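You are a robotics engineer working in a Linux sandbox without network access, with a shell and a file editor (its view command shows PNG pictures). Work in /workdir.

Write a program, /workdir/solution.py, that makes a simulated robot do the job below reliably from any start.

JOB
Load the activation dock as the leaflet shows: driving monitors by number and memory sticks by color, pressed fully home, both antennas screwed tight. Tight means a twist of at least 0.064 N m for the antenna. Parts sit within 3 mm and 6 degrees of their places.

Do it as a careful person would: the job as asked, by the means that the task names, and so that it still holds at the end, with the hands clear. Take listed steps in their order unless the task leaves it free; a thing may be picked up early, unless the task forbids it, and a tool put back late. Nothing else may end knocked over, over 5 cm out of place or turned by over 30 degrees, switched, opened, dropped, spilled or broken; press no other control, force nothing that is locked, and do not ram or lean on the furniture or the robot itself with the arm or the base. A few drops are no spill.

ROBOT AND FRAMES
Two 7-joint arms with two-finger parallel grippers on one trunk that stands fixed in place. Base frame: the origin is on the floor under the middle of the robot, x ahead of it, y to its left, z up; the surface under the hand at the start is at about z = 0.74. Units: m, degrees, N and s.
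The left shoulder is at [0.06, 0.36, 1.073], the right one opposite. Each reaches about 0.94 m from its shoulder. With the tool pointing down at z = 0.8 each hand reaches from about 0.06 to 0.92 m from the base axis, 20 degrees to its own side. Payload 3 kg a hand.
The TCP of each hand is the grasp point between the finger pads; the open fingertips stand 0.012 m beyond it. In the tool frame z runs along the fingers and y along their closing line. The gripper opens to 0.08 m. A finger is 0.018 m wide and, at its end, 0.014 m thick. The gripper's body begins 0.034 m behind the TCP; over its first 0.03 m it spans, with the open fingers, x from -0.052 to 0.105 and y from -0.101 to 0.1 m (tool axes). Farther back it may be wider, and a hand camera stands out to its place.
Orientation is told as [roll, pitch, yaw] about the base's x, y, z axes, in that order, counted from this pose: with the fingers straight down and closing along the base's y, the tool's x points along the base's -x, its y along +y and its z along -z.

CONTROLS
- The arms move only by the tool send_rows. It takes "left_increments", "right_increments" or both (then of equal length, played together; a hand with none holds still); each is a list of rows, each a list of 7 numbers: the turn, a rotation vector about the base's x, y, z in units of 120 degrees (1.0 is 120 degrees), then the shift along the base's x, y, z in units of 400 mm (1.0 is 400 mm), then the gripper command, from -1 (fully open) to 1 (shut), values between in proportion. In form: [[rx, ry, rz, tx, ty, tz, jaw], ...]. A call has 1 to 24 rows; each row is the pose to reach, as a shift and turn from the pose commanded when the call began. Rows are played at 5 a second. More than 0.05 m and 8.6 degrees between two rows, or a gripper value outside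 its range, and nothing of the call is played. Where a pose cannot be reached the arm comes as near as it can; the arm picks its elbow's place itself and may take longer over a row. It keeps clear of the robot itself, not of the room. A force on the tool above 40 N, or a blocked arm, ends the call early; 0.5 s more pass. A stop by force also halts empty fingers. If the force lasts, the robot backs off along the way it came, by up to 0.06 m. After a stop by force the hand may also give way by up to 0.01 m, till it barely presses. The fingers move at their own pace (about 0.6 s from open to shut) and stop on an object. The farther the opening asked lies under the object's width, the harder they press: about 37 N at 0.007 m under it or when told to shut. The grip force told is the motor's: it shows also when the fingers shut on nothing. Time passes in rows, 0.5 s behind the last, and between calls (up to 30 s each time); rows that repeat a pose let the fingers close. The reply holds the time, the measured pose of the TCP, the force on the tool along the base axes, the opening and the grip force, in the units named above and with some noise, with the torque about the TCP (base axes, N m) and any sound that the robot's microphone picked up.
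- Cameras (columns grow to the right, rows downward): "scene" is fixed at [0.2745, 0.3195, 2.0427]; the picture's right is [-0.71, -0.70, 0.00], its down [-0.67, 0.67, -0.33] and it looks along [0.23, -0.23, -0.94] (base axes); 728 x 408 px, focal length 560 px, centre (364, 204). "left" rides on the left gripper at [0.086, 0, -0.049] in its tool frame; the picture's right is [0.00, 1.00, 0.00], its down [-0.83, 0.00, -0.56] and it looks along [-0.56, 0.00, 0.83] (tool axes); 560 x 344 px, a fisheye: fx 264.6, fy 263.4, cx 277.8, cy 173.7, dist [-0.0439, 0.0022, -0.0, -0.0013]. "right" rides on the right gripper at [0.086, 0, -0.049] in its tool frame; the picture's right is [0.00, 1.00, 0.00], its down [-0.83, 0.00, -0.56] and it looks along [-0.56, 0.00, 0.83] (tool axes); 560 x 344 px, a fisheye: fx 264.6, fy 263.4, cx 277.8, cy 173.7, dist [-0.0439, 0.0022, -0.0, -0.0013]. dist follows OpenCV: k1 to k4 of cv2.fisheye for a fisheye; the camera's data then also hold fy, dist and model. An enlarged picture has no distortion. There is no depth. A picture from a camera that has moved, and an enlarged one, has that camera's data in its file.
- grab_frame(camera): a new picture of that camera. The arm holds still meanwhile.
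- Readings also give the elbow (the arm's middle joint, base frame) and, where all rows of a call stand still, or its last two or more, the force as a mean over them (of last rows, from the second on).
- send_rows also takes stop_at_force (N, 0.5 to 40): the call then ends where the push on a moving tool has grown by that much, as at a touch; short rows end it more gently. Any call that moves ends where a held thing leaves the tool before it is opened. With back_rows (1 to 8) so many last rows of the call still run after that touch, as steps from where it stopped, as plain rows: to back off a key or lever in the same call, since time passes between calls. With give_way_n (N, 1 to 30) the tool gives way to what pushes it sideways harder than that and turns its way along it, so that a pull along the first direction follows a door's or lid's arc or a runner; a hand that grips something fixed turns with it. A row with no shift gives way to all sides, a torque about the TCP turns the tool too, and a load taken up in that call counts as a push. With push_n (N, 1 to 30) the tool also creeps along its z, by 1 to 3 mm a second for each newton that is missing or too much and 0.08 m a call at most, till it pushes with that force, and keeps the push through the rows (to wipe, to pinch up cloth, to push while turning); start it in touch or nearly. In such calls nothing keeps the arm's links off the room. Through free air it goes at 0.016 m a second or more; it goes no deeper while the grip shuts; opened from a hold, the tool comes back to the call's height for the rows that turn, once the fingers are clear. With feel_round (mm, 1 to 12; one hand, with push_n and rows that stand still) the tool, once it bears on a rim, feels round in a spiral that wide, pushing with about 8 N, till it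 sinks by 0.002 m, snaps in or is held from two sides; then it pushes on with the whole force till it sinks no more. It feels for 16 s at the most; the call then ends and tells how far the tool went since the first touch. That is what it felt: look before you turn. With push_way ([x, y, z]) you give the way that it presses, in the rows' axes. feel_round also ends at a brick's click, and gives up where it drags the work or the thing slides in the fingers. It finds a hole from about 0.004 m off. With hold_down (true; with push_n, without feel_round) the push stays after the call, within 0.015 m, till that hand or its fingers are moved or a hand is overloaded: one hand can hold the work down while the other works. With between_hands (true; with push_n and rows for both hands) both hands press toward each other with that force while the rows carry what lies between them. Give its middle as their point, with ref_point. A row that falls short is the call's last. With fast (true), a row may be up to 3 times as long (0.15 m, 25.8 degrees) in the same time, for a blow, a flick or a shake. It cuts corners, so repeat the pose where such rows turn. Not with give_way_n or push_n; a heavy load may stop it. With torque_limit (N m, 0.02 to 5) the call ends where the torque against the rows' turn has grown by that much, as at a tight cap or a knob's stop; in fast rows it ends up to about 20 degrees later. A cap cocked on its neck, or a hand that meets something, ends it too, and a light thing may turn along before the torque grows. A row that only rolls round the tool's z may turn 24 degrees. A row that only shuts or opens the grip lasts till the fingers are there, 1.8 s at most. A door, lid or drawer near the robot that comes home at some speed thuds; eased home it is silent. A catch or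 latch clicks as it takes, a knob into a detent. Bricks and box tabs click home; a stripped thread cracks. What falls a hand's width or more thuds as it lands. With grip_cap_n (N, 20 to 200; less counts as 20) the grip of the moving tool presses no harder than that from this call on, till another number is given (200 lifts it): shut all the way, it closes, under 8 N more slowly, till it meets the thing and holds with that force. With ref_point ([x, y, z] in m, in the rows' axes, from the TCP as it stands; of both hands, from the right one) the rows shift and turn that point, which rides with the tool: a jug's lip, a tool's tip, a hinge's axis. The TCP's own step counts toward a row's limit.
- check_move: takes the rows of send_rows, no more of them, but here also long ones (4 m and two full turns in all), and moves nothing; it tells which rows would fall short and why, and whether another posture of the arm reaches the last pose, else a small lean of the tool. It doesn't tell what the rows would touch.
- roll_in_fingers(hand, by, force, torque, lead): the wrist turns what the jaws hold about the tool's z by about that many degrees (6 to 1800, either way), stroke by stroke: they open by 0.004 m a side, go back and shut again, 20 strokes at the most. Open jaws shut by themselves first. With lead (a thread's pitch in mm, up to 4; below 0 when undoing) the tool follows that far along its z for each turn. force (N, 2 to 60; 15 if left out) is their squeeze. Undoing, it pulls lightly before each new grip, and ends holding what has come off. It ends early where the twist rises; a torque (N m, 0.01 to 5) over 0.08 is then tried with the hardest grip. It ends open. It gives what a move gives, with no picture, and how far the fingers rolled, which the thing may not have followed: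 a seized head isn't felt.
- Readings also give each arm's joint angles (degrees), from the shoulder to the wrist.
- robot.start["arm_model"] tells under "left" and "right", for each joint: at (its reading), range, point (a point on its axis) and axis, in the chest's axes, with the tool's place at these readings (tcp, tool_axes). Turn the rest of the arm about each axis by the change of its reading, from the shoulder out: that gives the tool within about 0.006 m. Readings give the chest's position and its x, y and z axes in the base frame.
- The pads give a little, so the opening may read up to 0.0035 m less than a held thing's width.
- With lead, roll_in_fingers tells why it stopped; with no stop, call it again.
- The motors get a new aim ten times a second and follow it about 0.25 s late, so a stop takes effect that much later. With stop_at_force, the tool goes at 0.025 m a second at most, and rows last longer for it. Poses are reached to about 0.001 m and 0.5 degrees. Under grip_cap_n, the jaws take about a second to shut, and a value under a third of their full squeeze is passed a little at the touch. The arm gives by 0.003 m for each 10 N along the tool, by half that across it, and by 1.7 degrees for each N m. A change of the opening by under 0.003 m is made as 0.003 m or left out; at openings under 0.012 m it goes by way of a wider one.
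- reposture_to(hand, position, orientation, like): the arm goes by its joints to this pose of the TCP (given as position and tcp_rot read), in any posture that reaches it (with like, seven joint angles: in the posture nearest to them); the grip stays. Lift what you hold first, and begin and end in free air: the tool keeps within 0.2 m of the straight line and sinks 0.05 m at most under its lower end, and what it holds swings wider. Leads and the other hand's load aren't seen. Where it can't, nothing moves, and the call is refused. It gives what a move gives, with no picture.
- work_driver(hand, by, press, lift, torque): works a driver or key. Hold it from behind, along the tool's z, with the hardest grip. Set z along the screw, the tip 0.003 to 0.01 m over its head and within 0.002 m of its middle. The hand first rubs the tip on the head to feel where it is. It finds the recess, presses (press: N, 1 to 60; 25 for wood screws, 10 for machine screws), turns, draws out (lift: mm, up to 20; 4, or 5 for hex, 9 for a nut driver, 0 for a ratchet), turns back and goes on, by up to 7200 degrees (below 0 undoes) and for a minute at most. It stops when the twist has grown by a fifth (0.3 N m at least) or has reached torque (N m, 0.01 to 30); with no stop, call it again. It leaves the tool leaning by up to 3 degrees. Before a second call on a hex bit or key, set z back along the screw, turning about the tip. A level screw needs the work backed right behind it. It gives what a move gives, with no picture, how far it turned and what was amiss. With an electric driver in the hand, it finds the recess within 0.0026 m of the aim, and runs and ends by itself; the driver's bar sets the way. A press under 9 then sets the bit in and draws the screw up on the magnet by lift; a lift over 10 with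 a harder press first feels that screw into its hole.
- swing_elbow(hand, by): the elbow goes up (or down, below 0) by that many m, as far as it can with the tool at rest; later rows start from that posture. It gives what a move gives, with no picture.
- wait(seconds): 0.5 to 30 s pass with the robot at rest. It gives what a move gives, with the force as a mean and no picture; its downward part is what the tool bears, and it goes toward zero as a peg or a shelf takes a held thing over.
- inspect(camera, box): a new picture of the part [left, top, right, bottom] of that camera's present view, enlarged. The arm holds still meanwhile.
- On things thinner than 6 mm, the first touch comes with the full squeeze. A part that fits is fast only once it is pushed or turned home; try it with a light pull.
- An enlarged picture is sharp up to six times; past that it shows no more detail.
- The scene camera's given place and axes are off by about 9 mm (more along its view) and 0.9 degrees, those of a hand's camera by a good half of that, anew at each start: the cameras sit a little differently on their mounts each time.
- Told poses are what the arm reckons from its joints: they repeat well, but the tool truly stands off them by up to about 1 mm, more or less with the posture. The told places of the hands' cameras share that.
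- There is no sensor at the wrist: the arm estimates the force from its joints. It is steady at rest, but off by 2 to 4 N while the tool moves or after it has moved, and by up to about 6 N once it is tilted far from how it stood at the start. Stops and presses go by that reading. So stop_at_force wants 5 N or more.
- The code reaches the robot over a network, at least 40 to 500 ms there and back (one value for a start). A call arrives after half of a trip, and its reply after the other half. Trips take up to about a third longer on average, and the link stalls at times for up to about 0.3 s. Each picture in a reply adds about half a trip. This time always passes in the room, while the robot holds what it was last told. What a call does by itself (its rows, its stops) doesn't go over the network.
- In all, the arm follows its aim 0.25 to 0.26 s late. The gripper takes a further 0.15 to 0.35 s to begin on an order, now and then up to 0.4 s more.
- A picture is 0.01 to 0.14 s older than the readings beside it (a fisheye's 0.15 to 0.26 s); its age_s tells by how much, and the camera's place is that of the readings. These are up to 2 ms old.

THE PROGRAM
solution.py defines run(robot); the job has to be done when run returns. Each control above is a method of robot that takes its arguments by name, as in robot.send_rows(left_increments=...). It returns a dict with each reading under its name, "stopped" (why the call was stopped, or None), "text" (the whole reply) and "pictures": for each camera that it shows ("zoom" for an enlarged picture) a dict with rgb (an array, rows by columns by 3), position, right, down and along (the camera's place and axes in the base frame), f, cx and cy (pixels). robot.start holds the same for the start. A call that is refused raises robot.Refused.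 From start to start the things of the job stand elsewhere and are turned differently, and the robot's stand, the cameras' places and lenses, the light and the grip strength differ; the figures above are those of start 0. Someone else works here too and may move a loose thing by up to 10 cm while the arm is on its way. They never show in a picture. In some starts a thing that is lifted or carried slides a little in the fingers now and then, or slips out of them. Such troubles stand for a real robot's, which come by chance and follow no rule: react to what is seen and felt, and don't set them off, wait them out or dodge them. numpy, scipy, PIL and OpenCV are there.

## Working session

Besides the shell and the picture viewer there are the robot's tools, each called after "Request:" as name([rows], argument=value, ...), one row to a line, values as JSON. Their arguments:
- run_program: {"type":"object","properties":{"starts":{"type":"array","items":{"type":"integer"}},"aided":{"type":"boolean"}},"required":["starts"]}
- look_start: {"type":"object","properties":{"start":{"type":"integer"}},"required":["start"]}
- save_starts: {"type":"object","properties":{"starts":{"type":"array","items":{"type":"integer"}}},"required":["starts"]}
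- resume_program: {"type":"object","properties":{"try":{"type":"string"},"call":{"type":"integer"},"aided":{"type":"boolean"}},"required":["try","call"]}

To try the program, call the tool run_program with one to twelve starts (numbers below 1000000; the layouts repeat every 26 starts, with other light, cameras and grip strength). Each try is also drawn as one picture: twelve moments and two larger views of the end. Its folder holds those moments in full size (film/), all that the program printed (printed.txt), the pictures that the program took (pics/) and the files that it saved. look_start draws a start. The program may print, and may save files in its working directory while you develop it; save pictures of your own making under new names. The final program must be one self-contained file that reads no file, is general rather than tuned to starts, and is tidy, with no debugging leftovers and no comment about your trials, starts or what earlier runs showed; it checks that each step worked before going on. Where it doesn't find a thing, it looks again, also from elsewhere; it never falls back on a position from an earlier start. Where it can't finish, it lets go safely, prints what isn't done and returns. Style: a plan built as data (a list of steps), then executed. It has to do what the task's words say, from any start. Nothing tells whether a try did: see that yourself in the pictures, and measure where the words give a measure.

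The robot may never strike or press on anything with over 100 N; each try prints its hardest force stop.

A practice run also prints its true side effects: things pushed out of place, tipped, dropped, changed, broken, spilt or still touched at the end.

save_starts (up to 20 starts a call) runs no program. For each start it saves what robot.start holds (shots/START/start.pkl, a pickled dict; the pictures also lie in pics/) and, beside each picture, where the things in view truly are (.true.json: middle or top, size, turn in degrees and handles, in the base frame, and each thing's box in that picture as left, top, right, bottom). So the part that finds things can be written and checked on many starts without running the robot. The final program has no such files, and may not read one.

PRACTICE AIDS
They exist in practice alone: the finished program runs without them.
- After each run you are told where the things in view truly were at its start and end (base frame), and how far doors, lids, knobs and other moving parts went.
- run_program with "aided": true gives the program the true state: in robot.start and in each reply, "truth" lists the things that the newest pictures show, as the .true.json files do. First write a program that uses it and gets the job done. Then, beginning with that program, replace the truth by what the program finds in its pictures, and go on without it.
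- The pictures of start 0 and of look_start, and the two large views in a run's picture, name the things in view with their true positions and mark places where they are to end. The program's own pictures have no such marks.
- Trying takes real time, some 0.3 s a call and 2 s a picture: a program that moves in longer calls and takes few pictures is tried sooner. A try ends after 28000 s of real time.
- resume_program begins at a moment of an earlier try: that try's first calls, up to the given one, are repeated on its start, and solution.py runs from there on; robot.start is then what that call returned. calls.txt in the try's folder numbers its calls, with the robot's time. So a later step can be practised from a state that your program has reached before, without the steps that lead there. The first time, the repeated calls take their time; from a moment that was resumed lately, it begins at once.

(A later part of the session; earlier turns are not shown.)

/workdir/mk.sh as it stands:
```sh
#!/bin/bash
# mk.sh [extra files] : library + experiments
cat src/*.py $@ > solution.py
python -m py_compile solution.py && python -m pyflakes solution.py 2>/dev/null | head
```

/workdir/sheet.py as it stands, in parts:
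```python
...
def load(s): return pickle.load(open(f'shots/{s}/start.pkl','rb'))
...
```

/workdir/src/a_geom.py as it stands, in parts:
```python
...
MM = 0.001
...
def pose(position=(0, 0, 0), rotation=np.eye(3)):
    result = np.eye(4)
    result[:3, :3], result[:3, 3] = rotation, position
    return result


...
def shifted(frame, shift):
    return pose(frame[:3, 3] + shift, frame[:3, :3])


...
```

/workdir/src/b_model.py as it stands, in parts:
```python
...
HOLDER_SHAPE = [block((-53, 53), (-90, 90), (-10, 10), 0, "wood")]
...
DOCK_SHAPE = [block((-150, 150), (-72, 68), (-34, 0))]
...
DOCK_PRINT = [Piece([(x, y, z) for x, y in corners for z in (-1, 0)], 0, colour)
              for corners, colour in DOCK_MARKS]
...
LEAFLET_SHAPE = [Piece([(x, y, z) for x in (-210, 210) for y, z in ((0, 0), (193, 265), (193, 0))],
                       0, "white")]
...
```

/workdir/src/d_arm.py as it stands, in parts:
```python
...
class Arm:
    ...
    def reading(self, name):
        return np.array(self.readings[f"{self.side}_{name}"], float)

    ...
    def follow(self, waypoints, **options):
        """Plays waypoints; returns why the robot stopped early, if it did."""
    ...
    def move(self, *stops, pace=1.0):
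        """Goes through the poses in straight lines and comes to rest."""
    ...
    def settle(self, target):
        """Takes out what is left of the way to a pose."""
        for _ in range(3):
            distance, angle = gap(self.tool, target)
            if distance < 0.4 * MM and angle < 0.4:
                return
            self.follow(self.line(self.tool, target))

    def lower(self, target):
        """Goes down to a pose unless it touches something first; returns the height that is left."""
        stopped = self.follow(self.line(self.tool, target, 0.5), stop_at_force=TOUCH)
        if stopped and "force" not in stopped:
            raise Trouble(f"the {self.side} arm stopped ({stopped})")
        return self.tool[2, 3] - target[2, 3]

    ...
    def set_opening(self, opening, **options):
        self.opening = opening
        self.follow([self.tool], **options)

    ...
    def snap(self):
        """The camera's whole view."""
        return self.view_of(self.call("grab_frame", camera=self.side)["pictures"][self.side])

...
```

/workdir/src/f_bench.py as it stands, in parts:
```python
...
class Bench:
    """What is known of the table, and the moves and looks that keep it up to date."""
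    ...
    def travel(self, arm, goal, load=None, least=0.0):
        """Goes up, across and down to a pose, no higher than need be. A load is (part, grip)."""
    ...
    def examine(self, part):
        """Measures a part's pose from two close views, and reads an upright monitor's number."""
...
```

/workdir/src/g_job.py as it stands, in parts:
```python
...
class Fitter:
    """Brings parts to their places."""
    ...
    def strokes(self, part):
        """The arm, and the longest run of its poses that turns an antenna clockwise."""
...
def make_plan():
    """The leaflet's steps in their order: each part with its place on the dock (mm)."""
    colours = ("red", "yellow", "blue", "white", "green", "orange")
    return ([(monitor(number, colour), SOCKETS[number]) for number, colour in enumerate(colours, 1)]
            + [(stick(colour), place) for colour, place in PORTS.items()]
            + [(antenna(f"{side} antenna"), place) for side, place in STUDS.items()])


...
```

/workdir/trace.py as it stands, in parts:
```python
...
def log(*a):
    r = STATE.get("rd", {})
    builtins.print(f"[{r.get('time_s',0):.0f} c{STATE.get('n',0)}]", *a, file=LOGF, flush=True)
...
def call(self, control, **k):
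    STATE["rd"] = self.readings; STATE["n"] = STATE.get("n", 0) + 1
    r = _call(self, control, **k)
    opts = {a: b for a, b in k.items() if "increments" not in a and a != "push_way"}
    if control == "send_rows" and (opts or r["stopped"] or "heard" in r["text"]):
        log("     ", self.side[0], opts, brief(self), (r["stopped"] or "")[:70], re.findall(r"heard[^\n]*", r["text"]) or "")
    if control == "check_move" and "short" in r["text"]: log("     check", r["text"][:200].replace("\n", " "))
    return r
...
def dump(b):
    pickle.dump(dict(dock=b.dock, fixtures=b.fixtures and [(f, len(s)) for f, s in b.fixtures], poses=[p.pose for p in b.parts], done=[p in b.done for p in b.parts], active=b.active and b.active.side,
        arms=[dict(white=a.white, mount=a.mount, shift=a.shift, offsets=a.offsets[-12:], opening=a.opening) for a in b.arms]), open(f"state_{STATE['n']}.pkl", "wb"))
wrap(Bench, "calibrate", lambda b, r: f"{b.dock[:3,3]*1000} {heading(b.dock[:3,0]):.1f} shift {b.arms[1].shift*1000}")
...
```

```bash
cd /workdir && cat > resume.py <<'E'

def restore(robot, run, n):
    """A bench as dumped at call n (+1) of a run."""
    st = pickle.load(open(f"/workdir/runs/{run}/state_{n}.pkl", "rb"))
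    start = pickle.load(open("/workdir/shots/0/start.pkl", "rb"))
    if "lens" in st["arms"][0]: start = {**start, "pictures": {s: a.pop("lens") for s, a in zip(("left", "right"), st["arms"])}}
    class Fake: pass
    fake = Fake(); fake.start = start
    plan = make_plan(); b = Bench(fake, [p for p, _ in plan]); b.robot = robot
    for a, d in zip(b.arms, st["arms"]): a.robot = robot; a.__dict__.update(d)
    b.dock = st["dock"]; b.active = {a.side: a for a in b.arms}.get(st["active"])
    b.fixtures = [(f, DOCK_SHAPE + DOCK_PRINT if i == 0 else LEAFLET_SHAPE if i == 1 else HOLDER_SHAPE) for i, (f, _) in enumerate(st["fixtures"])]
    for (p, (x, y)), f, d in zip(plan, st["poses"], st["done"]):
        p.pose = f; p.home = b.dock @ pose((x * MM, y * MM, p.seat))
        if d: b.done.add(p)
    STATE["n"] = n + 1
    b.arms[0].call("wait", seconds=0.5)
    return b, Fitter(b)
E
cat > body.py <<'E'
def mz(a,n=4):
    v=[]
    for _ in range(n): a.call("wait",seconds=0.5); v.append(a.reading("moment")[2])
    return np.array(v)
def tr(a,p):
    a.snap(); T=[t for t in a.readings["truth"] if t["name"]=="antenna"]; t=min(T,key=lambda t:np.linalg.norm(p.centre-t["centre"])); return t["centre"][2],t["yaw"]
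def run(robot):
    b,f=restore(robot,"018_start0",799)
    for p in (b.parts[9],b.parts[8]):
        arm,r=f.strokes(p); lift=0.05*Z
        b.travel(arm,shifted(r[0],lift)); arm.set_opening(0.026); arm.lower(r[0]); log("start",tr(arm,p))
        for k in range(5):
            arm.set_opening(0); m0=mz(arm); g=arm.reading("grasp_force")
            arm.follow(r[1:]); m1=mz(arm)
            arm.set_opening(0.026); m2=mz(arm)
            log(p.name,k,"shut",m0.round(2).tolist(),"turned",m1.round(2).tolist(),"open",m2.round(2).tolist(),"diff %.3f"%(m1.mean()-m2.mean()),tr(arm,p),g)
            arm.move(r[0]); arm.settle(r[0])
        arm.move(shifted(arm.tool,lift)); b.examine(p)
E
sed -i 's/offsets=a.offsets\[-12:\], opening=a.opening)/offsets=a.offsets[-12:], opening=a.opening, lens=a.lens)/' trace.py; ./mk.sh trace.py resume.py body.py; tail -3 runs/018_start0/calls.txt; sed -n '138,145p' runs/018_start13/calls.txt | cut -c1-200
```

```text
799 1455.7 s send_rows
800 1455.8 s inspect
801 1461.1 s send_rows
138 260.1 s send_rows
139 260.9 s send_rows
140 262.7 s send_rows
141 264.4 s send_rows
142 265.8 s send_rows
143 267.5 s send_rows
144 268.7 s send_rows
145 269.9 s send_rows
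```

Request:
resume_program(try="018_start0", call=800, aided=true)

```text
start 0: the program ran to its end; ended at 1815 s after 224 calls; force stops 5, the hardest at 42 N; side effects: none; picture: runs/019_start0/film.png
truly, at the start (base frame, m): driving monitor middle [0.519, -0.167, 0.768], turned -64.0 degrees; driving monitor middle [0.798, 0.289, 0.752], turned 58.0 degrees; driving monitor middle [0.783, -0.124, 0.752], turned -27.0 degrees; driving monitor middle [0.491, 0.158, 0.752], turned -8.0 degrees; driving monitor middle [0.632, 0.324, 0.768], turned -84.0 degrees; driving monitor middle [0.578, -0.139, 0.768], turned -64.0 degrees; memory stick middle [0.57, -0.204, 0.773], turned -64.0 degrees; memory stick middle [0.591, 0.375, 0.773], turned -84.0 degrees; antenna middle [0.633, -0.173, 0.778], turned -64.0 degrees; antenna middle [0.66, 0.383, 0.778], turned -84.0 degrees; display sign middle [0.56, -0.395, 0.76], turned -96.0 degrees; umbrella canopy middle [0.71, -0.38, 0.768], turned -90.0 degrees; plug-in holder middle [0.587, -0.159, 0.75], turned -64.0 degrees; foot ring middle [0.52, -0.535, 0.745], turned -90.0 degrees; plug-in holder middle [0.629, 0.346, 0.75], turned -84.0 degrees; display base middle [0.67, -0.595, 0.759], turned -90.0 degrees
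truly, at the end (base frame, m): driving monitor middle [0.716, 0.165, 0.782], turned -90.0 degrees; driving monitor middle [0.716, 0.095, 0.782], turned -90.0 degrees; driving monitor middle [0.716, 0.025, 0.782], turned -90.0 degrees; driving monitor middle [0.65, 0.165, 0.782], turned -90.0 degrees; driving monitor middle [0.65, 0.096, 0.783], turned -90.0 degrees; driving monitor middle [0.65, 0.025, 0.782], turned -90.0 degrees; memory stick middle [0.651, 0.223, 0.787], turned -90.0 degrees; memory stick middle [0.65, -0.033, 0.787], turned -90.0 degrees; antenna middle [0.726, -0.033, 0.807], turned -56.0 degrees; antenna middle [0.726, 0.223, 0.807], turned -96.0 degrees; plug-in holder middle [0.629, 0.346, 0.75], turned -84.0 degrees; leaflet middle [0.967, 0.132, 0.873], turned -86.0 degrees; foot ring middle [0.52, -0.535, 0.745], turned -90.0 degrees; display sign middle [0.56, -0.395, 0.76], turned -96.0 degrees; display base middle [0.67, -0.595, 0.759], turned -90.0 degrees; umbrella canopy middle [0.71, -0.38, 0.768], turned -90.0 degrees
```

```bash
cd /workdir && ls && wc -l src/*.py && cat runs/019_start0/trace.txt | cut -c1-220 | head -120
```

```text
__pycache__
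ba.py
body.py
cols.py
data.py
dev.py
docks.json
docks.py
dv.py
fitdims.py
harness.py
lib0.py
mk.sh
mont.py
pics
resume.py
runs
sheet.py
shots
solution.py
src
start0
state_5.pkl
t1.py
t10.py
t11.py
t12.py
t13.py
t14.py
t2.py
t3.py
t4.py
t5.py
t6.py
t7.py
t8.py
t9.py
tr.py
trace.py
v
  172 src/a_geom.py
  115 src/b_model.py
  314 src/c_vision.py
  212 src/c_vision2.py
  205 src/d_arm.py
  233 src/e_plan.py
  189 src/f_bench.py
  310 src/g_job.py
 1750 total
[1466 c804]       r {'stop_at_force': 7.0} p=[725.2 -33.1 816.3] ang=[167.8  -0.1   0.2] F=[ 2.6  3.6 -1.7] Mz=0.030 w=26.2  
[1466 c805] start (0.808, -22.0)
[1488 c821] right antenna 0 shut [0.06, 0.05, 0.06, 0.05] turned [0.14, 0.14, 0.14, 0.14] open [0.16, 0.16, 0.17, 0.17] diff -0.025 (0.808, 146.0) 37.3
[1520 c842] right antenna 1 shut [-0.03, -0.02, -0.03, -0.03] turned [0.13, 0.13, 0.13, 0.13] open [0.1, 0.09, 0.1, 0.09] diff 0.035 (0.807, -46.0) 36.2
[1552 c863] right antenna 2 shut [0.13, 0.13, 0.13, 0.12] turned [0.14, 0.04, 0.04, 0.04] open [-0.07, -0.07, -0.06, -0.07] diff 0.133 (0.807, -56.0) 36.7
[1582 c881] right antenna 3 shut [0.15, 0.15, 0.15, 0.15] turned [0.14, 0.14, 0.14, 0.15] open [0.12, 0.12, 0.12, 0.12] diff 0.023 (0.807, -56.0) 36.9
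[1613 c902] right antenna 4 shut [0.13, 0.14, 0.14, 0.14] turned [0.06, 0.04, 0.04, 0.04] open [0.04, 0.04, 0.03, 0.04] diff 0.008 (0.807, -56.0) 37.7
[1631 c910] examine right antenna r a=0.84 [725.4 -33.  807.8] err=[-0.6  0.   0.8] tilt=0.0/0 misfit=[1.2 0.8 0. ] cpu1
[1645 c914]       l {'stop_at_force': 7.0} p=[725.3 223.7 815. ] ang=[39.9  0.   0.1] F=[0.2 2.1 0.6] Mz=0.090 w=26.2  
[1645 c915] start (0.808, -74.0)
[1669 c931] left antenna 0 shut [0.1, 0.1, 0.11, 0.11] turned [-0.06, -0.05, -0.05, -0.05] open [-0.06, -0.07, -0.07, -0.06] diff 0.012 (0.808, 94.0) 37.2
[1701 c952] left antenna 1 shut [0.0, 0.0, 0.0, 0.0] turned [0.08, 0.07, 0.07, 0.06] open [0.02, 0.03, 0.02, 0.02] diff 0.048 (0.807, -96.0) 37.0
[1732 c973] left antenna 2 shut [0.05, 0.04, 0.04, 0.04] turned [0.1, 0.1, 0.09, 0.08] open [-0.05, -0.05, -0.05, -0.05] diff 0.143 (0.807, -96.0) 37.5
[1764 c994] left antenna 3 shut [0.05, 0.05, 0.04, 0.04] turned [-0.02, -0.03, -0.03, -0.03] open [0.07, 0.07, 0.07, 0.07] diff -0.098 (0.807, -96.0) 36.5
[1795 c1015] left antenna 4 shut [0.02, 0.02, 0.02, 0.02] turned [0.11, 0.1, 0.09, 0.08] open [0.0, 0.0, 0.0, 0.0] diff 0.095 (0.807, -96.0) 37.3
[1814 c1024] examine left antenna l a=0.93 [725.6 223.7 808. ] err=[-0.4  0.7  1. ] tilt=0.0/0 misfit=[1.3 1.  0. ] cpu1
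```

```bash
cd /workdir && cat src/g_job.py
```

```text
# ---------------------------------------------------------------- handling

TWIST = 0.095        # N m, well above what counts as tight
THREAD_LENGTH = 3.3 * MM


def misfit(part):
    """How far a part is from its place: sideways, upwards, and turned (degrees)."""
    offset = part.centre - part.home[:3, 3]
    homes = [part.home] if part.number else spun(part.home, 180)
    angle = (angle_between(part.pose[:3, 2], Z) if part.round
             else min(gap(part.pose, home)[1] for home in homes))
    return np.linalg.norm(offset[:2]), offset[2], angle


def is_started(part):
    """Whether the part stands in its socket or on its stud, however deep."""
    aside, above, angle = misfit(part)
    return aside < 4 * MM and above < 9.5 * MM and angle < 9


def is_home(part):
    aside, above, angle = misfit(part)
    return aside < 2.8 * MM and above < 2.2 * MM and angle < 5


class Fitter:
    """Brings parts to their places."""

    def __init__(self, bench):
        self.bench = bench
        self.held = None      # the part, its transfer and the pose it was taken from

    def choose(self, part):
        """The best transfer that the robot says it can reach."""
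        bench = self.bench
        for transfer in routes(part, part.home, bench.arms, bench.relief(part), bench.dock)[:8]:
            pick, place = transfer.pick, transfer.place
            if transfer.arm.reaches([shifted(pick, 0.05 * Z), pick, shifted(pick, 0.05 * Z),
                                     shifted(place, 0.05 * Z), place]):
                return transfer
        raise Lost(f"there is no way to take the {part.name}")

    def take(self, part, transfer):
        bench, arm = self.bench, transfer.arm
        hand = carried(transfer.pick[None], np.vstack([HAND_POINTS, finger_points(arm.opening)]))
        lift = max(0.03, 14 * MM - bench.relief().headroom(hand, 11)[0]) * Z
        bench.travel(arm, shifted(transfer.pick, lift))
        if arm.opening < OPEN:
            arm.set_opening(min(OPEN, transfer.opening + 0.02))
        seen, agreement = fit([arm.zoom(cube(part.centre, 0.036))], silhouette(part.shape), part.pose,
                              springs([FREE, FREE, 30, FIXED, FIXED, FIXED if part.round else 3]),
                              (4, 2.5, 1.5, 1), bench.bodies(part))
        if agreement < 0.35 or gap(seen, part.pose)[0] > 4 * MM:
            raise Trouble(f"the {part.name} has moved")
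        pick, part.pose = seen @ inverse(part.pose) @ transfer.pick, seen
        arm.opening = transfer.opening
        arm.follow([shifted(pick, lift)] * 4)
        arm.settle(shifted(pick, lift))
        if arm.lower(pick) > 3 * MM:
            raise Lost(f"the hand met something on its way down to the {part.name}")
        arm.set_opening(0)
        if abs(arm.width - transfer.width + 1.5 * MM) > 3.5 * MM:
            raise Trouble(f"the {part.name} was missed")
        self.held = part, transfer, part.pose
        arm.move(shifted(arm.tool, 0.018 * Z), pace=0.3)

    def look_at_grip(self, part, transfer):
        """Measures how the part really sits between the fingers."""
        arm = transfer.arm
        view = arm.zoom(cube((arm.tool @ transfer.grip)[:3, 3], 0.034))
        stiffness = springs([FREE, 1, FREE, 10, FREE, 10], view.tool[:3, :3])
        starts = [turned(shifted(view.tool @ transfer.grip, -sag * MM * Z), view.tool[:3, 1], swing)
                  for sag, swing in ((0, 0), (6, 0), (2, 12), (2, -12))]
        best = 0.0
        for start in starts:
            frame, agreement = fit([view], silhouette(part.shape), start, stiffness, (5, 4, 2.5, 1.5, 1, 0.7))
            if agreement > best + 0.05:
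                grip, best = inverse(view.tool) @ frame, agreement
            if best > 0.75:
                break
        if best < 0.4 or arm.width < 0.5 * transfer.width:
            raise Trouble(f"the {part.name} is not in the hand as it should be")
        transfer.grip = grip
        return best

    def look_at_dock(self, arm, part):
        """The dock's pose as this hand sees it from where it stands."""
        bench = self.bench
        view = arm.zoom(cube(part.home[:3, 3] - part.seat * Z, (0.10, 0.10, 0)))
        dock, agreement = fit([view], DOCK_EDGES, bench.dock, springs([1, 1, 3, 1e4, 1e4, 30]),
                              (2.5, 1.5, 1), bench.bodies()[1:])
        return dock if agreement > 0.4 and gap(dock, bench.dock)[0] < 4 * MM else bench.dock

    def bring(self, part, transfer, depth, docking=False):
        """Holds the part just over its goal, lined up by eye; returns the tool's pose at the goal."""
        bench, arm = self.bench, transfer.arm
        bench.travel(arm, shifted(transfer.place, (depth + 16 * MM) * Z), (part, transfer.grip))
        self.look_at_grip(part, transfer)
        part.pose = arm.tool @ transfer.grip
        place = transfer.place
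        if docking:
            place = self.look_at_dock(arm, part) @ inverse(bench.dock) @ place
        crowding, _ = bench.relief(part).crowding(shifted(place, MM * Z)[None], np.array([transfer.width]))
        if not np.isfinite(crowding[0]) or arm.strain(place) > 1.1:
            raise Trouble(f"the {part.name} has slid too far in the fingers")
        arm.move(shifted(place, (depth + 5 * MM) * Z), pace=0.3)
        arm.settle(shifted(place, (depth + 5 * MM) * Z))
        return place

    def let_go(self, arm, part):
        """Opens no wider than there is room for, and rises."""
        _, openings = self.bench.relief(part).crowding(shifted(arm.tool, 2 * MM * Z)[None],
                                                       np.array([arm.width + 1.5 * MM]))
        arm.set_opening(min(OPEN, openings[0]))
        self.held = None
        arm.move(shifted(arm.tool, 0.03 * Z), pace=0.4)

    def set_down(self, part, transfer):
        arm = transfer.arm
        place = self.bring(part, transfer, 0)
        if arm.lower(shifted(place, -1.5 * MM * Z)) > 6 * MM:
            raise Lost(f"the place for the {part.name} is not free")
        part.pose = transfer.goal
        self.let_go(arm, part)

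    def plug_in(self, part, transfer):
        """Lowers the part into its socket or on to its stud, and pushes it down."""
        arm = transfer.arm
        depth, entered = (10 * MM, 6 * MM) if part.round else (PLUG_DEPTH, PLUG_DEPTH - 2.5 * MM)
        for _ in range(3):
            place = self.bring(part, transfer, depth, docking=True)
            rest = arm.force
            heard = ""
            if arm.lower(place) > entered:
                heard = arm.press(10, feel_round=4)
            if arm.tool[2, 3] - place[2, 3] <= entered:
                break
            arm.ease(rest)
        else:
            raise Trouble(f"the {part.name} does not go in")
        for force in (6,) if part.round else (18, 24, 30):
            if "snap" not in heard:
                heard = arm.press(force)
        arm.ease(rest)
        part.pose = part.home
        self.let_go(arm, part)

    def put_back(self):
        """Sets a held part down where it was taken from."""
        part, transfer, origin = self.held
        arm, place = transfer.arm, origin @ inverse(transfer.grip)
        if tilt(place) > MOST_TILT + 5 or arm.strain(place) > 1:
            place = transfer.pick
        self.bench.travel(arm, shifted(place, 0.03 * Z), (part, transfer.grip))
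        arm.lower(place)
        part.pose = origin
        self.let_go(arm, part)

    def recover(self):
        """After trouble: empty hands, clear of the table."""
        arm = self.bench.active
        try:
            if self.held and arm.width > 0.5 * self.held[1].width:
                self.put_back()
        except Trouble as trouble:
            print(trouble)
            if arm.width > 0.5 * self.held[1].width:
                arm.lower(shifted(arm.tool, -0.15 * Z))
        self.held = None
        if arm:
            arm.set_opening(min(OPEN, max(arm.opening, arm.width + 8 * MM)))
            arm.follow(arm.line(arm.tool, raised(arm.tool, 0.88), pace=0.5))

    def press_home(self, part):
        """Presses on a plugged part with the tips of the shut fingers."""
        bench = self.bench
        top = apply(part.pose, (0, 0, part.corners[:, 2].max()))
        tools = np.array([tool_pose((0, 0, 0), yaw, pitch) for yaw in range(-180, 180, 15)
                          for pitch in range(-32, 33, 8)])
        tips = carried(tools, FINGER[0].extremes * (1, 0, 1))
        lowest = tips[..., 2] < tips[..., 2].min(axis=1, keepdims=True) + MM
        tools[:, :3, 3] = top - (tips * lowest[..., None]).sum(axis=1) / lowest.sum(axis=1)[:, None]
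        crowding = bench.relief(part).crowding(np.array([shifted(tool, -misfit(part)[1] * Z) for tool in tools]),
                                               np.zeros(len(tools)))[0]
        cost, arm, tool = min(((cost, arm, tool) for arm in bench.arms
                               for cost, tool in zip(effort(arm, tools) + crowding, tools)),
                              key=lambda option: option[0])
        if not np.isfinite(cost):
            raise Trouble(f"there is no way to press on the {part.name}")
        bench.travel(arm, shifted(tool, 0.02 * Z))
        arm.set_opening(0)
        rest = arm.force
        arm.lower(shifted(tool, -2 * MM * Z))
        if "snap" not in arm.press(22) and "snap" not in arm.press(30):
            arm.follow([shifted(arm.tool, -k * MM * Z) for k in range(1, 16)])
        arm.ease(rest)
        arm.move(shifted(arm.tool, 0.03 * Z))
        part.pose = part.home

    def strokes(self, part):
        """The arm, and the longest run of its poses that turns an antenna clockwise."""
        relief, best = self.bench.relief(part), (-np.inf, None, None)
        for arm, pitch in itertools.product(self.bench.arms, range(-40, 41, 8)):
            tools = np.array([tool_pose(part.centre + 7 * MM * Z, yaw, pitch) for yaw in range(0, 360, 8)])
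            tools = tools[np.argsort(-arm.posture(tools)[3])]
            able = (arm.strain(tools) < 0.6) & (relief.crowding(tools, np.full(len(tools), 0.013))[0] < 1.5)
            runs = [[]]
            for tool, good in zip(tools, able):
                if runs[-1] and not (good and -9 < wrapped(tool_angles(tool)[0] - tool_angles(runs[-1][-1])[0]) < 0):
                    runs.append([])
                if good:
                    runs[-1].append(tool)
            run = max(runs, key=len)
            worth = min(len(run), 24) - abs(pitch) / 4 + (arm is self.bench.active)
            if len(run) > 3 and worth > best[0]:
                best = worth, arm, run
        if best[1] is None:
            raise Trouble(f"there is no room to turn the {part.name}")
        return best[1], best[2][max(0, len(best[2]) - MOST_ROWS - 1) // 2:][:MOST_ROWS + 1]

    def screw_on(self, part):
        """Turns an antenna stroke by stroke until the twist holds twice in a row."""
        bench = self.bench
        arm, run = self.strokes(part)
        lift = (part.corners[:, 2].max() + 0.02) * Z
        bench.travel(arm, shifted(run[0], lift))
        arm.set_opening(0.026)
        arm.settle(shifted(run[0], lift))
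        if arm.lower(run[0]) > 3 * MM:
            raise Trouble(f"the hand met something on its way down to the {part.name}")
        total, firm = 0, 0
        while firm < 2:
            arm.set_opening(0)
            if not 8 * MM < arm.width < 16 * MM or total > 9 * 360:
                raise Trouble(f"the {part.name} does not tighten")
            if total == 0:
                rest = arm.force
                arm.follow(run[1:], push_n=5, push_way=[0, 0, -1], torque_limit=TWIST)
                arm.ease(rest)
            else:
                stopped = arm.follow(run[1:], torque_limit=TWIST)
                firm = firm + 1 if stopped and "torque" in stopped else 0
            total += (tool_angles(run[0])[0] - tool_angles(arm.tool)[0] + 5) % 360 - 4
            arm.set_opening(0.026)
            if firm < 2:
                arm.move(run[0])
                arm.settle(run[0])
        arm.move(shifted(arm.tool, lift), pace=0.4)
        part.pose = part.home

    def install(self, part):
        """Looks at the part and does the next thing it needs, until it is seen to be home."""
        bench, lost, tight = self.bench, False, False
        for _ in range(16):
            try:
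                if lost:
                    bench.survey()
                lost = False
                bench.examine(part)
                if is_home(part) and (tight or not part.round):
                    bench.done.add(part)
                    return True
                if is_started(part) and part.round:
                    self.screw_on(part)
                    tight = True
                elif is_started(part):
                    self.press_home(part)
                else:
                    tight = False
                    transfer = self.choose(part)
                    self.take(part, transfer)
                    docking = gap(transfer.goal, part.home)[0] < MM
                    (self.plug_in if docking else self.set_down)(part, transfer)
            except Trouble as trouble:
                print(trouble)
                lost = isinstance(trouble, Lost) or "left the tool" in str(trouble)
                self.recover()
        return False


# ---------------------------------------------------------------- the plan

def make_plan():
    """The leaflet's steps in their order: each part with its place on the dock (mm)."""
    colours = ("red", "yellow", "blue", "white", "green", "orange")
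    return ([(monitor(number, colour), SOCKETS[number]) for number, colour in enumerate(colours, 1)]
            + [(stick(colour), place) for colour, place in PORTS.items()]
            + [(antenna(f"{side} antenna"), place) for side, place in STUDS.items()])


def run(robot):
    plan = make_plan()
    bench = Bench(robot, [part for part, _ in plan])
    fitter = Fitter(bench)
    try:
        bench.survey(bench.calibrate())
        for part, (x, y) in plan:
            part.home = bench.dock @ pose((x * MM, y * MM, part.seat))
        for part, _ in plan:
            if not fitter.install(part):
                break
        if bench.active:
            bench.park(bench.active)
    except Trouble as trouble:
        print(trouble)
    missing = [part.name for part, _ in plan if part not in bench.done]
    print("Not done: " + ", ".join(missing) if missing else "The dock is loaded.")
```

```bash
cd /workdir && cat src/d_arm.py src/f_bench.py
```

```text
# ---------------------------------------------------------------- the arms

DOWN = np.diag([-1.0, 1.0, -1.0])
OPEN = 0.080
TOUCH = 7.0
ROW_SHIFT, ROW_TURN, ROW_ROLL, MOST_ROWS = 0.046, 8.2, 22.0, 24
UPPER_ARM, FOREARM, FOREARM_KINK, WRIST_OFFSET, HAND_LENGTH = 0.327, 0.393, 12.1, 0.088, 0.207


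def tool_pose(position, yaw=0.0, pitch=0.0, roll=0.0):
    """A tool pose; a pitch above 0 raises the camera's side."""
    rotation = Rotation.from_euler("xyz", (roll, pitch, yaw), degrees=True).as_matrix()
    return pose(position, rotation @ DOWN)


def tool_angles(tool):
    """Yaw, pitch and roll."""
    return Rotation.from_matrix(tool[:3, :3] @ DOWN).as_euler("xyz", degrees=True)[::-1]


def tilt(tools):
    """How far the fingers point from straight down."""
    return np.degrees(np.arccos(np.clip(-tools[..., 2, 2], -1, 1)))


class Arm:
    """One arm with its gripper and camera."""

    def __init__(self, robot, side, readings):
        self.robot, self.side, self.readings = robot, side, readings
        self.sign = 1 if side == "left" else -1
        self.shoulder = np.array([0.06, 0.36 * self.sign, 1.073])
        self.lens = robot.start["pictures"][side]
        self.white, self.mount, self.shift = 180.0, np.eye(4), np.zeros(3)
        self.opening = OPEN
        self.offsets = [View(self.lens).tool[:3, 3] - self.reading("position")]

    def call(self, control, **arguments):
        reply = getattr(self.robot, control)(**arguments)
        self.readings.update(reply)
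        return reply

    def reading(self, name):
        return np.array(self.readings[f"{self.side}_{name}"], float)

    @property
    def tool(self):
        """The tool's pose, told so that it agrees with the camera's."""
        position = self.reading("position") + np.mean(self.offsets[-12:], axis=0) + self.shift
        return tool_pose(position, *self.reading("tcp_rot")[::-1])

    @property
    def width(self):
        return float(self.reading("width"))

    @property
    def force(self):
        return float(self.reading("ft_force")[2])

    # -- reach

    def posture(self, tools):
        """For poses reached with the elbow up: the wrist's place and its three joint angles.

        The last angle is counted from the middle of its range.
        """
        way = tools[..., :3, 2]
        flange = tools[..., :3, 3] - HAND_LENGTH * way - self.shoulder
        offset = unit(flange * (1, 1, 0))
        for _ in range(4):
            span = flange - WRIST_OFFSET * offset
            length = np.linalg.norm(span, axis=-1, keepdims=True)
            lean = np.arccos(np.clip((length ** 2 + FOREARM ** 2 - UPPER_ARM ** 2)
                                     / (2 * length * FOREARM), -1, 1)) + np.radians(FOREARM_KINK)
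            hinge = unit(np.cross(Z, span))
            forearm = np.cos(lean) * unit(span) + np.sin(lean) * np.cross(hinge, unit(span))
            wrist_hinge = unit(np.cross(forearm, way))
            branch = np.where(dot(wrist_hinge, hinge) < -0.7, -1, 1)
            wrist_hinge = wrist_hinge * branch
            offset = np.cross(way, wrist_hinge)
        roll, bend = np.degrees(np.arccos(np.clip(
            [dot(wrist_hinge, hinge)[..., 0], dot(forearm, way)[..., 0]], -1, 1)))
        twist = np.degrees(np.arctan2(dot(-offset, tools[..., :3, 1]), dot(-offset, tools[..., :3, 0])))
        return span, roll, bend * branch[..., 0], wrapped(twist[..., 0] + 45 * self.sign)

    def strain(self, tools):
        """0 for a comfortable pose, 1 and more for one that is out of reach."""
        span, roll, bend, twist = self.posture(tools)
        stretch = np.linalg.norm(span, axis=-1)
        return np.maximum(0, np.max([(stretch - 0.66) / 0.052, (0.30 - stretch) / 0.05, (roll - 100) / 50,
                                     (25 - bend) / 40, (np.abs(twist) - 125) / 30], axis=0))

    def within_reach(self, tool):
        """The pose, drawn towards the shoulder as far as need be."""
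        inward = unit((self.shoulder - tool[:3, 3]) * (1, 1, 0))
        while np.linalg.norm(self.posture(tool)[0]) > 0.69:
            tool = shifted(tool, 0.01 * inward)
        return tool

    def reaches(self, stops):
        """Asks the robot whether it can go through the poses."""
        waypoints = [self.line(start, end) for start, end in zip((self.tool, *stops), stops)]
        step = 1 + sum(map(len, waypoints)) // (MOST_ROWS - len(stops))
        rows = self.rows([point for leg in waypoints for point in leg[::-step][::-1]])
        try:
            return "short" not in self.call("check_move", **{f"{self.side}_increments": rows})["text"]
        except self.robot.Refused:
            return False

    # -- moving

    def rows(self, waypoints):
        jaw = float(np.clip(1 - 2 * self.opening / OPEN, -1, 1))
        steps = (difference(point, self.tool) for point in waypoints)
        return [[*map(float, np.degrees(step[3:]) / 120), *map(float, step[:3] / 0.4), jaw]
                for step in steps]

    def follow(self, waypoints, **options):
        """Plays waypoints; returns why the robot stopped early, if it did."""
        for first in range(0, len(waypoints), MOST_ROWS):
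            rows = self.rows(waypoints[first:first + MOST_ROWS])
            stopped = self.call("send_rows", **{f"{self.side}_increments": rows}, **options)["stopped"]
            if stopped:
                return stopped
        return None

    def line(self, start, end, pace=1.0):
        """Waypoints along a straight line; the hand turns the way round that its wrist allows."""
        first, last = tool_angles(start), tool_angles(end)
        swing = self.posture(end)[3] - self.posture(start)[3]
        last[0] = first[0] + swing + wrapped(last[0] - first[0] - swing)
        shift = end[:3, 3] - start[:3, 3]
        count = int(np.ceil(max(np.linalg.norm(shift) / (ROW_SHIFT * pace),
                                np.linalg.norm(last - first) / ROW_TURN, 1e-6)))
        return [tool_pose(start[:3, 3] + share * shift, *(first + share * (last - first)))
                for share in np.arange(1, count + 1) / count]

    def move(self, *stops, pace=1.0):
        """Goes through the poses in straight lines and comes to rest."""
        waypoints = []
        for start, end in zip((self.tool, *stops), stops):
            waypoints += self.line(start, end, pace)
        stopped = self.follow(waypoints + [stops[-1]] * 2)
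        if not stopped and gap(self.tool, stops[-1])[0] > 3 * MM:
            stopped = self.follow(self.line(self.tool, stops[-1], pace) + [stops[-1]] * 2)
        distance, angle = gap(self.tool, stops[-1])
        if stopped or distance > 8 * MM or angle > 3:
            raise Trouble(f"the {self.side} arm fell short by {distance / MM:.0f} mm and "
                          f"{angle:.0f} degrees ({stopped or 'out of reach'})")

    def settle(self, target):
        """Takes out what is left of the way to a pose."""
        for _ in range(3):
            distance, angle = gap(self.tool, target)
            if distance < 0.4 * MM and angle < 0.4:
                return
            self.follow(self.line(self.tool, target))

    def lower(self, target):
        """Goes down to a pose unless it touches something first; returns the height that is left."""
        stopped = self.follow(self.line(self.tool, target, 0.5), stop_at_force=TOUCH)
        if stopped and "force" not in stopped:
            raise Trouble(f"the {self.side} arm stopped ({stopped})")
        return self.tool[2, 3] - target[2, 3]

    def press(self, force, **options):
        """Pushes straight down for two seconds; returns the robot's report."""
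        self.follow([self.tool] * 10, push_n=force, push_way=[0, 0, -1], **options)
        return self.readings["text"]

    def ease(self, rest):
        """Backs off until the upward force on the tool is about that of rest."""
        for _ in range(4):
            if self.force - rest < 4:
                return
            self.follow([shifted(self.tool, (self.force - rest) * 0.3 * MM * Z)])

    def set_opening(self, opening, **options):
        self.opening = opening
        self.follow([self.tool], **options)

    # -- looking

    def snap(self):
        """The camera's whole view."""
        return self.view_of(self.call("grab_frame", camera=self.side)["pictures"][self.side])

    def zoom(self, points):
        """An enlarged view that takes in the points."""
        camera = self.tool @ CAMERA @ self.mount
        pixels = project(self.lens, apply(inverse(camera), points))
        size = np.array(self.lens["rgb"].shape[1::-1])
        half = np.maximum(np.ptp(pixels, axis=0) / 2, 40)
        middle = np.clip((pixels.min(axis=0) + pixels.max(axis=0)) / 2, 40, size - 40)
        box = np.r_[np.maximum(middle - half, 0), np.minimum(middle + half, size)]
        reply = self.call("inspect", camera=self.side, box=[int(round(edge)) for edge in box])
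        return self.view_of(reply["pictures"]["zoom"])

    def view_of(self, picture):
        view = View(picture, self.width)
        self.offsets.append(view.tool[:3, 3] - self.reading("position"))
        view.adjust(self.white, self.mount, self.shift)
        return view


# ---------------------------------------------------------------- keeping track of the table

PARK = (0.42, 0.5, 1.02)

# The left hand's stations for a survey (the right's are mirrored): place from the dock, yaw, pitch.
STATIONS = (((-0.12, 0.24, 0.20), 0, 15), ((-0.09, 0.11, 0.15), 0, 0), ((-0.05, 0.04, 0.20), -90, 5),
            ((-0.02, 0.02, 0.18), -180, 32), ((-0.06, 0.24, 0.20), -180, 30), ((-0.05, 0.27, 0.20), -90, 10))


class Lost(Trouble):
    """A thing is not where it was last seen."""


class Bench:
    """What is known of the table, and the moves and looks that keep it up to date."""

    def __init__(self, robot, parts):
        readings = dict(robot.start)
        self.arms = [Arm(robot, side, readings) for side in ("left", "right")]
        self.robot, self.parts = robot, parts
        self.dock, self.fixtures, self.active = None, [], None
        self.done = set()

    def bodies(self, without=None):
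        return self.fixtures + [(part.pose, part.shape) for part in self.parts
                                if part is not without and part.pose is not None]

    def relief(self, without=None):
        return Relief([(self.dock, NEIGHBOUR_SHAPE)] + self.bodies(without))

    # -- getting about

    def park(self, arm):
        rest = tool_pose(np.array(PARK) * (1, arm.sign, 1))
        if self.fixtures:
            self.travel(arm, rest, least=0.93)
        else:
            arm.move(raised(arm.tool, 0.95), rest)
        self.active = None

    def use(self, arm):
        """Only one hand at a time is over the table."""
        if self.active not in (None, arm):
            self.park(self.active)
        self.active = arm

    def travel(self, arm, goal, load=None, least=0.0):
        """Goes up, across and down to a pose, no higher than need be. A load is (part, grip)."""
        self.use(arm)
        points = np.vstack([HAND_POINTS, finger_points(max(arm.width, arm.opening))]
                           + ([apply(load[1], surface_of(load[0].shape, 6 * MM))] if load else []))
        stops = [arm.tool, goal]
        if arm.strain(np.array(arm.line(*stops))).max() > 0.9:
            line = arm.line(*stops, pace=0.3)
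            middle = line[len(line) // 2]
            stops.insert(1, arm.within_reach(tool_pose(middle[:3, 3], tool_angles(middle)[0])))
        path = np.array([stops[0]] + [point for leg in zip(stops, stops[1:])
                                      for point in arm.line(*leg, pace=0.25)])
        headroom = self.relief(load and load[0]).headroom(carried(path, points), 11)
        height = max(least, (path[:, 2, 3] - headroom).max() + 14 * MM)
        stops = [raised(stop, height) for stop in stops]
        arm.move(stops[0], stops[0], *stops[1:], stops[-1], goal)

    # -- surveying

    def tour(self, arm, calibrating=False):
        """Takes wide views from all stations; also close views of the dock and the pads."""
        self.use(arm)
        wide, close = [], []
        for index, (offset, yaw, pitch) in enumerate(STATIONS):
            station = arm.within_reach(tool_pose(self.dock[:3, 3] + np.array(offset) * (1, arm.sign, 1),
                                                 yaw * arm.sign, pitch))
            if self.fixtures and index == 0:
                self.travel(arm, station, least=0.93)
            else:
                arm.move(station)
            if index == 0:
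                arm.set_opening(OPEN)
            wide.append(arm.snap())
            if calibrating and index == 1:
                close.append(arm.zoom(apply(arm.tool, cube(3 * MM * Z, (0.014, 0.052, 0.013)))))
            if calibrating and index in (1, 2, 3):
                close.append(arm.zoom(apply(self.dock, cube(0, (0.17, 0.08, 0)))))
        return wide, close

    def calibrate(self):
        """Finds the dock and sets both hand cameras by it; returns the wide views taken."""
        for arm in self.arms:
            self.park(arm)
        scene = View(self.robot.grab_frame(camera="scene")["pictures"]["scene"])
        try:
            self.dock = spot_dock([scene])[0]
        except Trouble:
            self.arms[0].move(tool_pose((0.55, 0.15, 1.05)))
            self.active = self.arms[0]
            self.dock = spot_dock([self.arms[0].snap()])[0]
        views = []
        for arm in self.arms:
            wide, (pads, *close) = self.tour(arm, calibrating=True)
            dock, clearest = spot_dock(close)
            dock, _ = fit([clearest], DOCK_EDGES, dock, springs([FREE, FREE, 3, 300, 300, FREE]), (6, 3, 2))
            arm.white = dock_white(clearest, dock)
            dock, arm.mount, agreement = calibrate(close, pads, dock, arm.white)
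            if agreement < 0.75:
                raise Trouble(f"the {arm.side} camera could not be set by the dock")
            if not views:
                self.dock = flat_pose(*dock[:2, 3], TABLE + DOCK_HEIGHT, heading(dock[:3, 0]))
            arm.shift = self.dock[:3, 3] - dock[:3, 3]
            for view in wide:
                view.adjust(arm.white, arm.mount, arm.shift)
            views += wide
        return views

    def survey(self, views=None):
        """Finds the holders and all parts that are not yet home."""
        if views is None:
            arms = sorted(self.arms, key=lambda arm: arm is not self.active)
            views = [view for arm in arms for view in self.tour(arm)[0]]
        fixtures = [(self.dock, DOCK_SHAPE + DOCK_PRINT), (spot_leaflet(views, self.dock), LEAFLET_SHAPE)]
        fixtures += [(spot_holder(views, self.dock, sign), HOLDER_SHAPE) for sign in (1, -1)]
        self.fixtures = [(frame, shape) for frame, shape in fixtures if frame is not None]
        loose = [part for part in self.parts if part not in self.done]
        for part in loose:
            part.pose = None
        for part in loose:
            bodies, best = self.bodies(), 0.3
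            for place in likely_places(views, self.dock, part.shape[0].colour, bodies, 6):
                frame, agreement = search([view for view in views if view.shows(place)], place, part, bodies)
                if agreement > best:
                    part.pose, best = frame, agreement + 0.15
                if best > 0.55:
                    break
        twins = [part for part in loose if part.round and part.pose is not None]
        for part, frame in zip(twins, sorted((twin.pose for twin in twins), key=lambda f: -f[1, 3])):
            part.pose = frame

    # -- looking closely

    def vantage(self, arm, part, earlier=None):
        """A pose for a close look at a part, from another side than an earlier look; and its cost."""
        tools, costs = [], []
        for yaw, pitch, distance in itertools.product(range(-180, 180, 20), (-12, 0, 15, 28),
                                                      (0.135, 0.165, 0.2, 0.25)):
            tool = tool_pose((0, 0, 0), yaw, pitch)
            camera = tool @ CAMERA
            tools.append(shifted(tool, part.centre - camera[:3, 3] - distance * camera[:3, 2]))
            costs.append(8 * distance)
        tools = np.array(tools)
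        eyes = (tools @ CAMERA)[:, :3, 3]
        costs += 3 * arm.strain(tools) + np.where(arm.strain(tools) < 0.7, 0, np.inf)
        costs += np.abs(arm.posture(tools)[3] - arm.posture(arm.tool)[3]) / 400
        hand = np.vstack([HAND_POINTS, finger_points(OPEN)])
        costs[self.relief().headroom(carried(tools, hand), 11) < 25 * MM] = np.inf
        if earlier:
            costs += np.maximum(0, 50 - angle_between(eyes - part.centre, earlier.eye - part.centre)) / 8
        bodies, outline = self.bodies(part), apply(part.pose, surface_of(part.shape[:1], 10 * MM))
        order = np.argsort(costs)[:30]
        costs = costs[order] + [4 * hidden(eyes[i], outline, bodies).mean() for i in order]
        return tools[order[costs.argmin()]], costs.min()

    def examine(self, part):
        """Measures a part's pose from two close views, and reads an upright monitor's number."""
        if part.pose is None:
            raise Lost(f"the {part.name} was not found")
        arm = min(self.arms, key=lambda arm: self.vantage(arm, part)[1] + 0.7 * (arm is not self.active))
        views = []
        for _ in range(2):
            tool, cost = self.vantage(arm, part, views[0] if views else None)
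            if not np.isfinite(cost):
                raise Lost(f"the {part.name} is out of reach")
            self.travel(arm, tool)
            if arm.opening < OPEN:
                arm.set_opening(OPEN)
            views.append(arm.zoom(cube(part.centre, 0.038)))
        bodies = self.bodies(part)
        frame, agreement = refine(views, part.pose, part, bodies)
        if agreement < 0.65:
            other = refine(views, search(views, part.centre, part, bodies)[0], part, bodies)
            frame, agreement = max((frame, agreement), other, key=lambda found: found[1])
        if agreement < 0.42:
            raise Lost(f"the {part.name} is not where it was")
        if part.number and frame[2, 2] > 0.9:
            number, frame = read_number(views, frame)
            if number != part.number:
                raise Lost(f"the number on {part.name} could not be read")
        part.pose = frame
        return agreement
```

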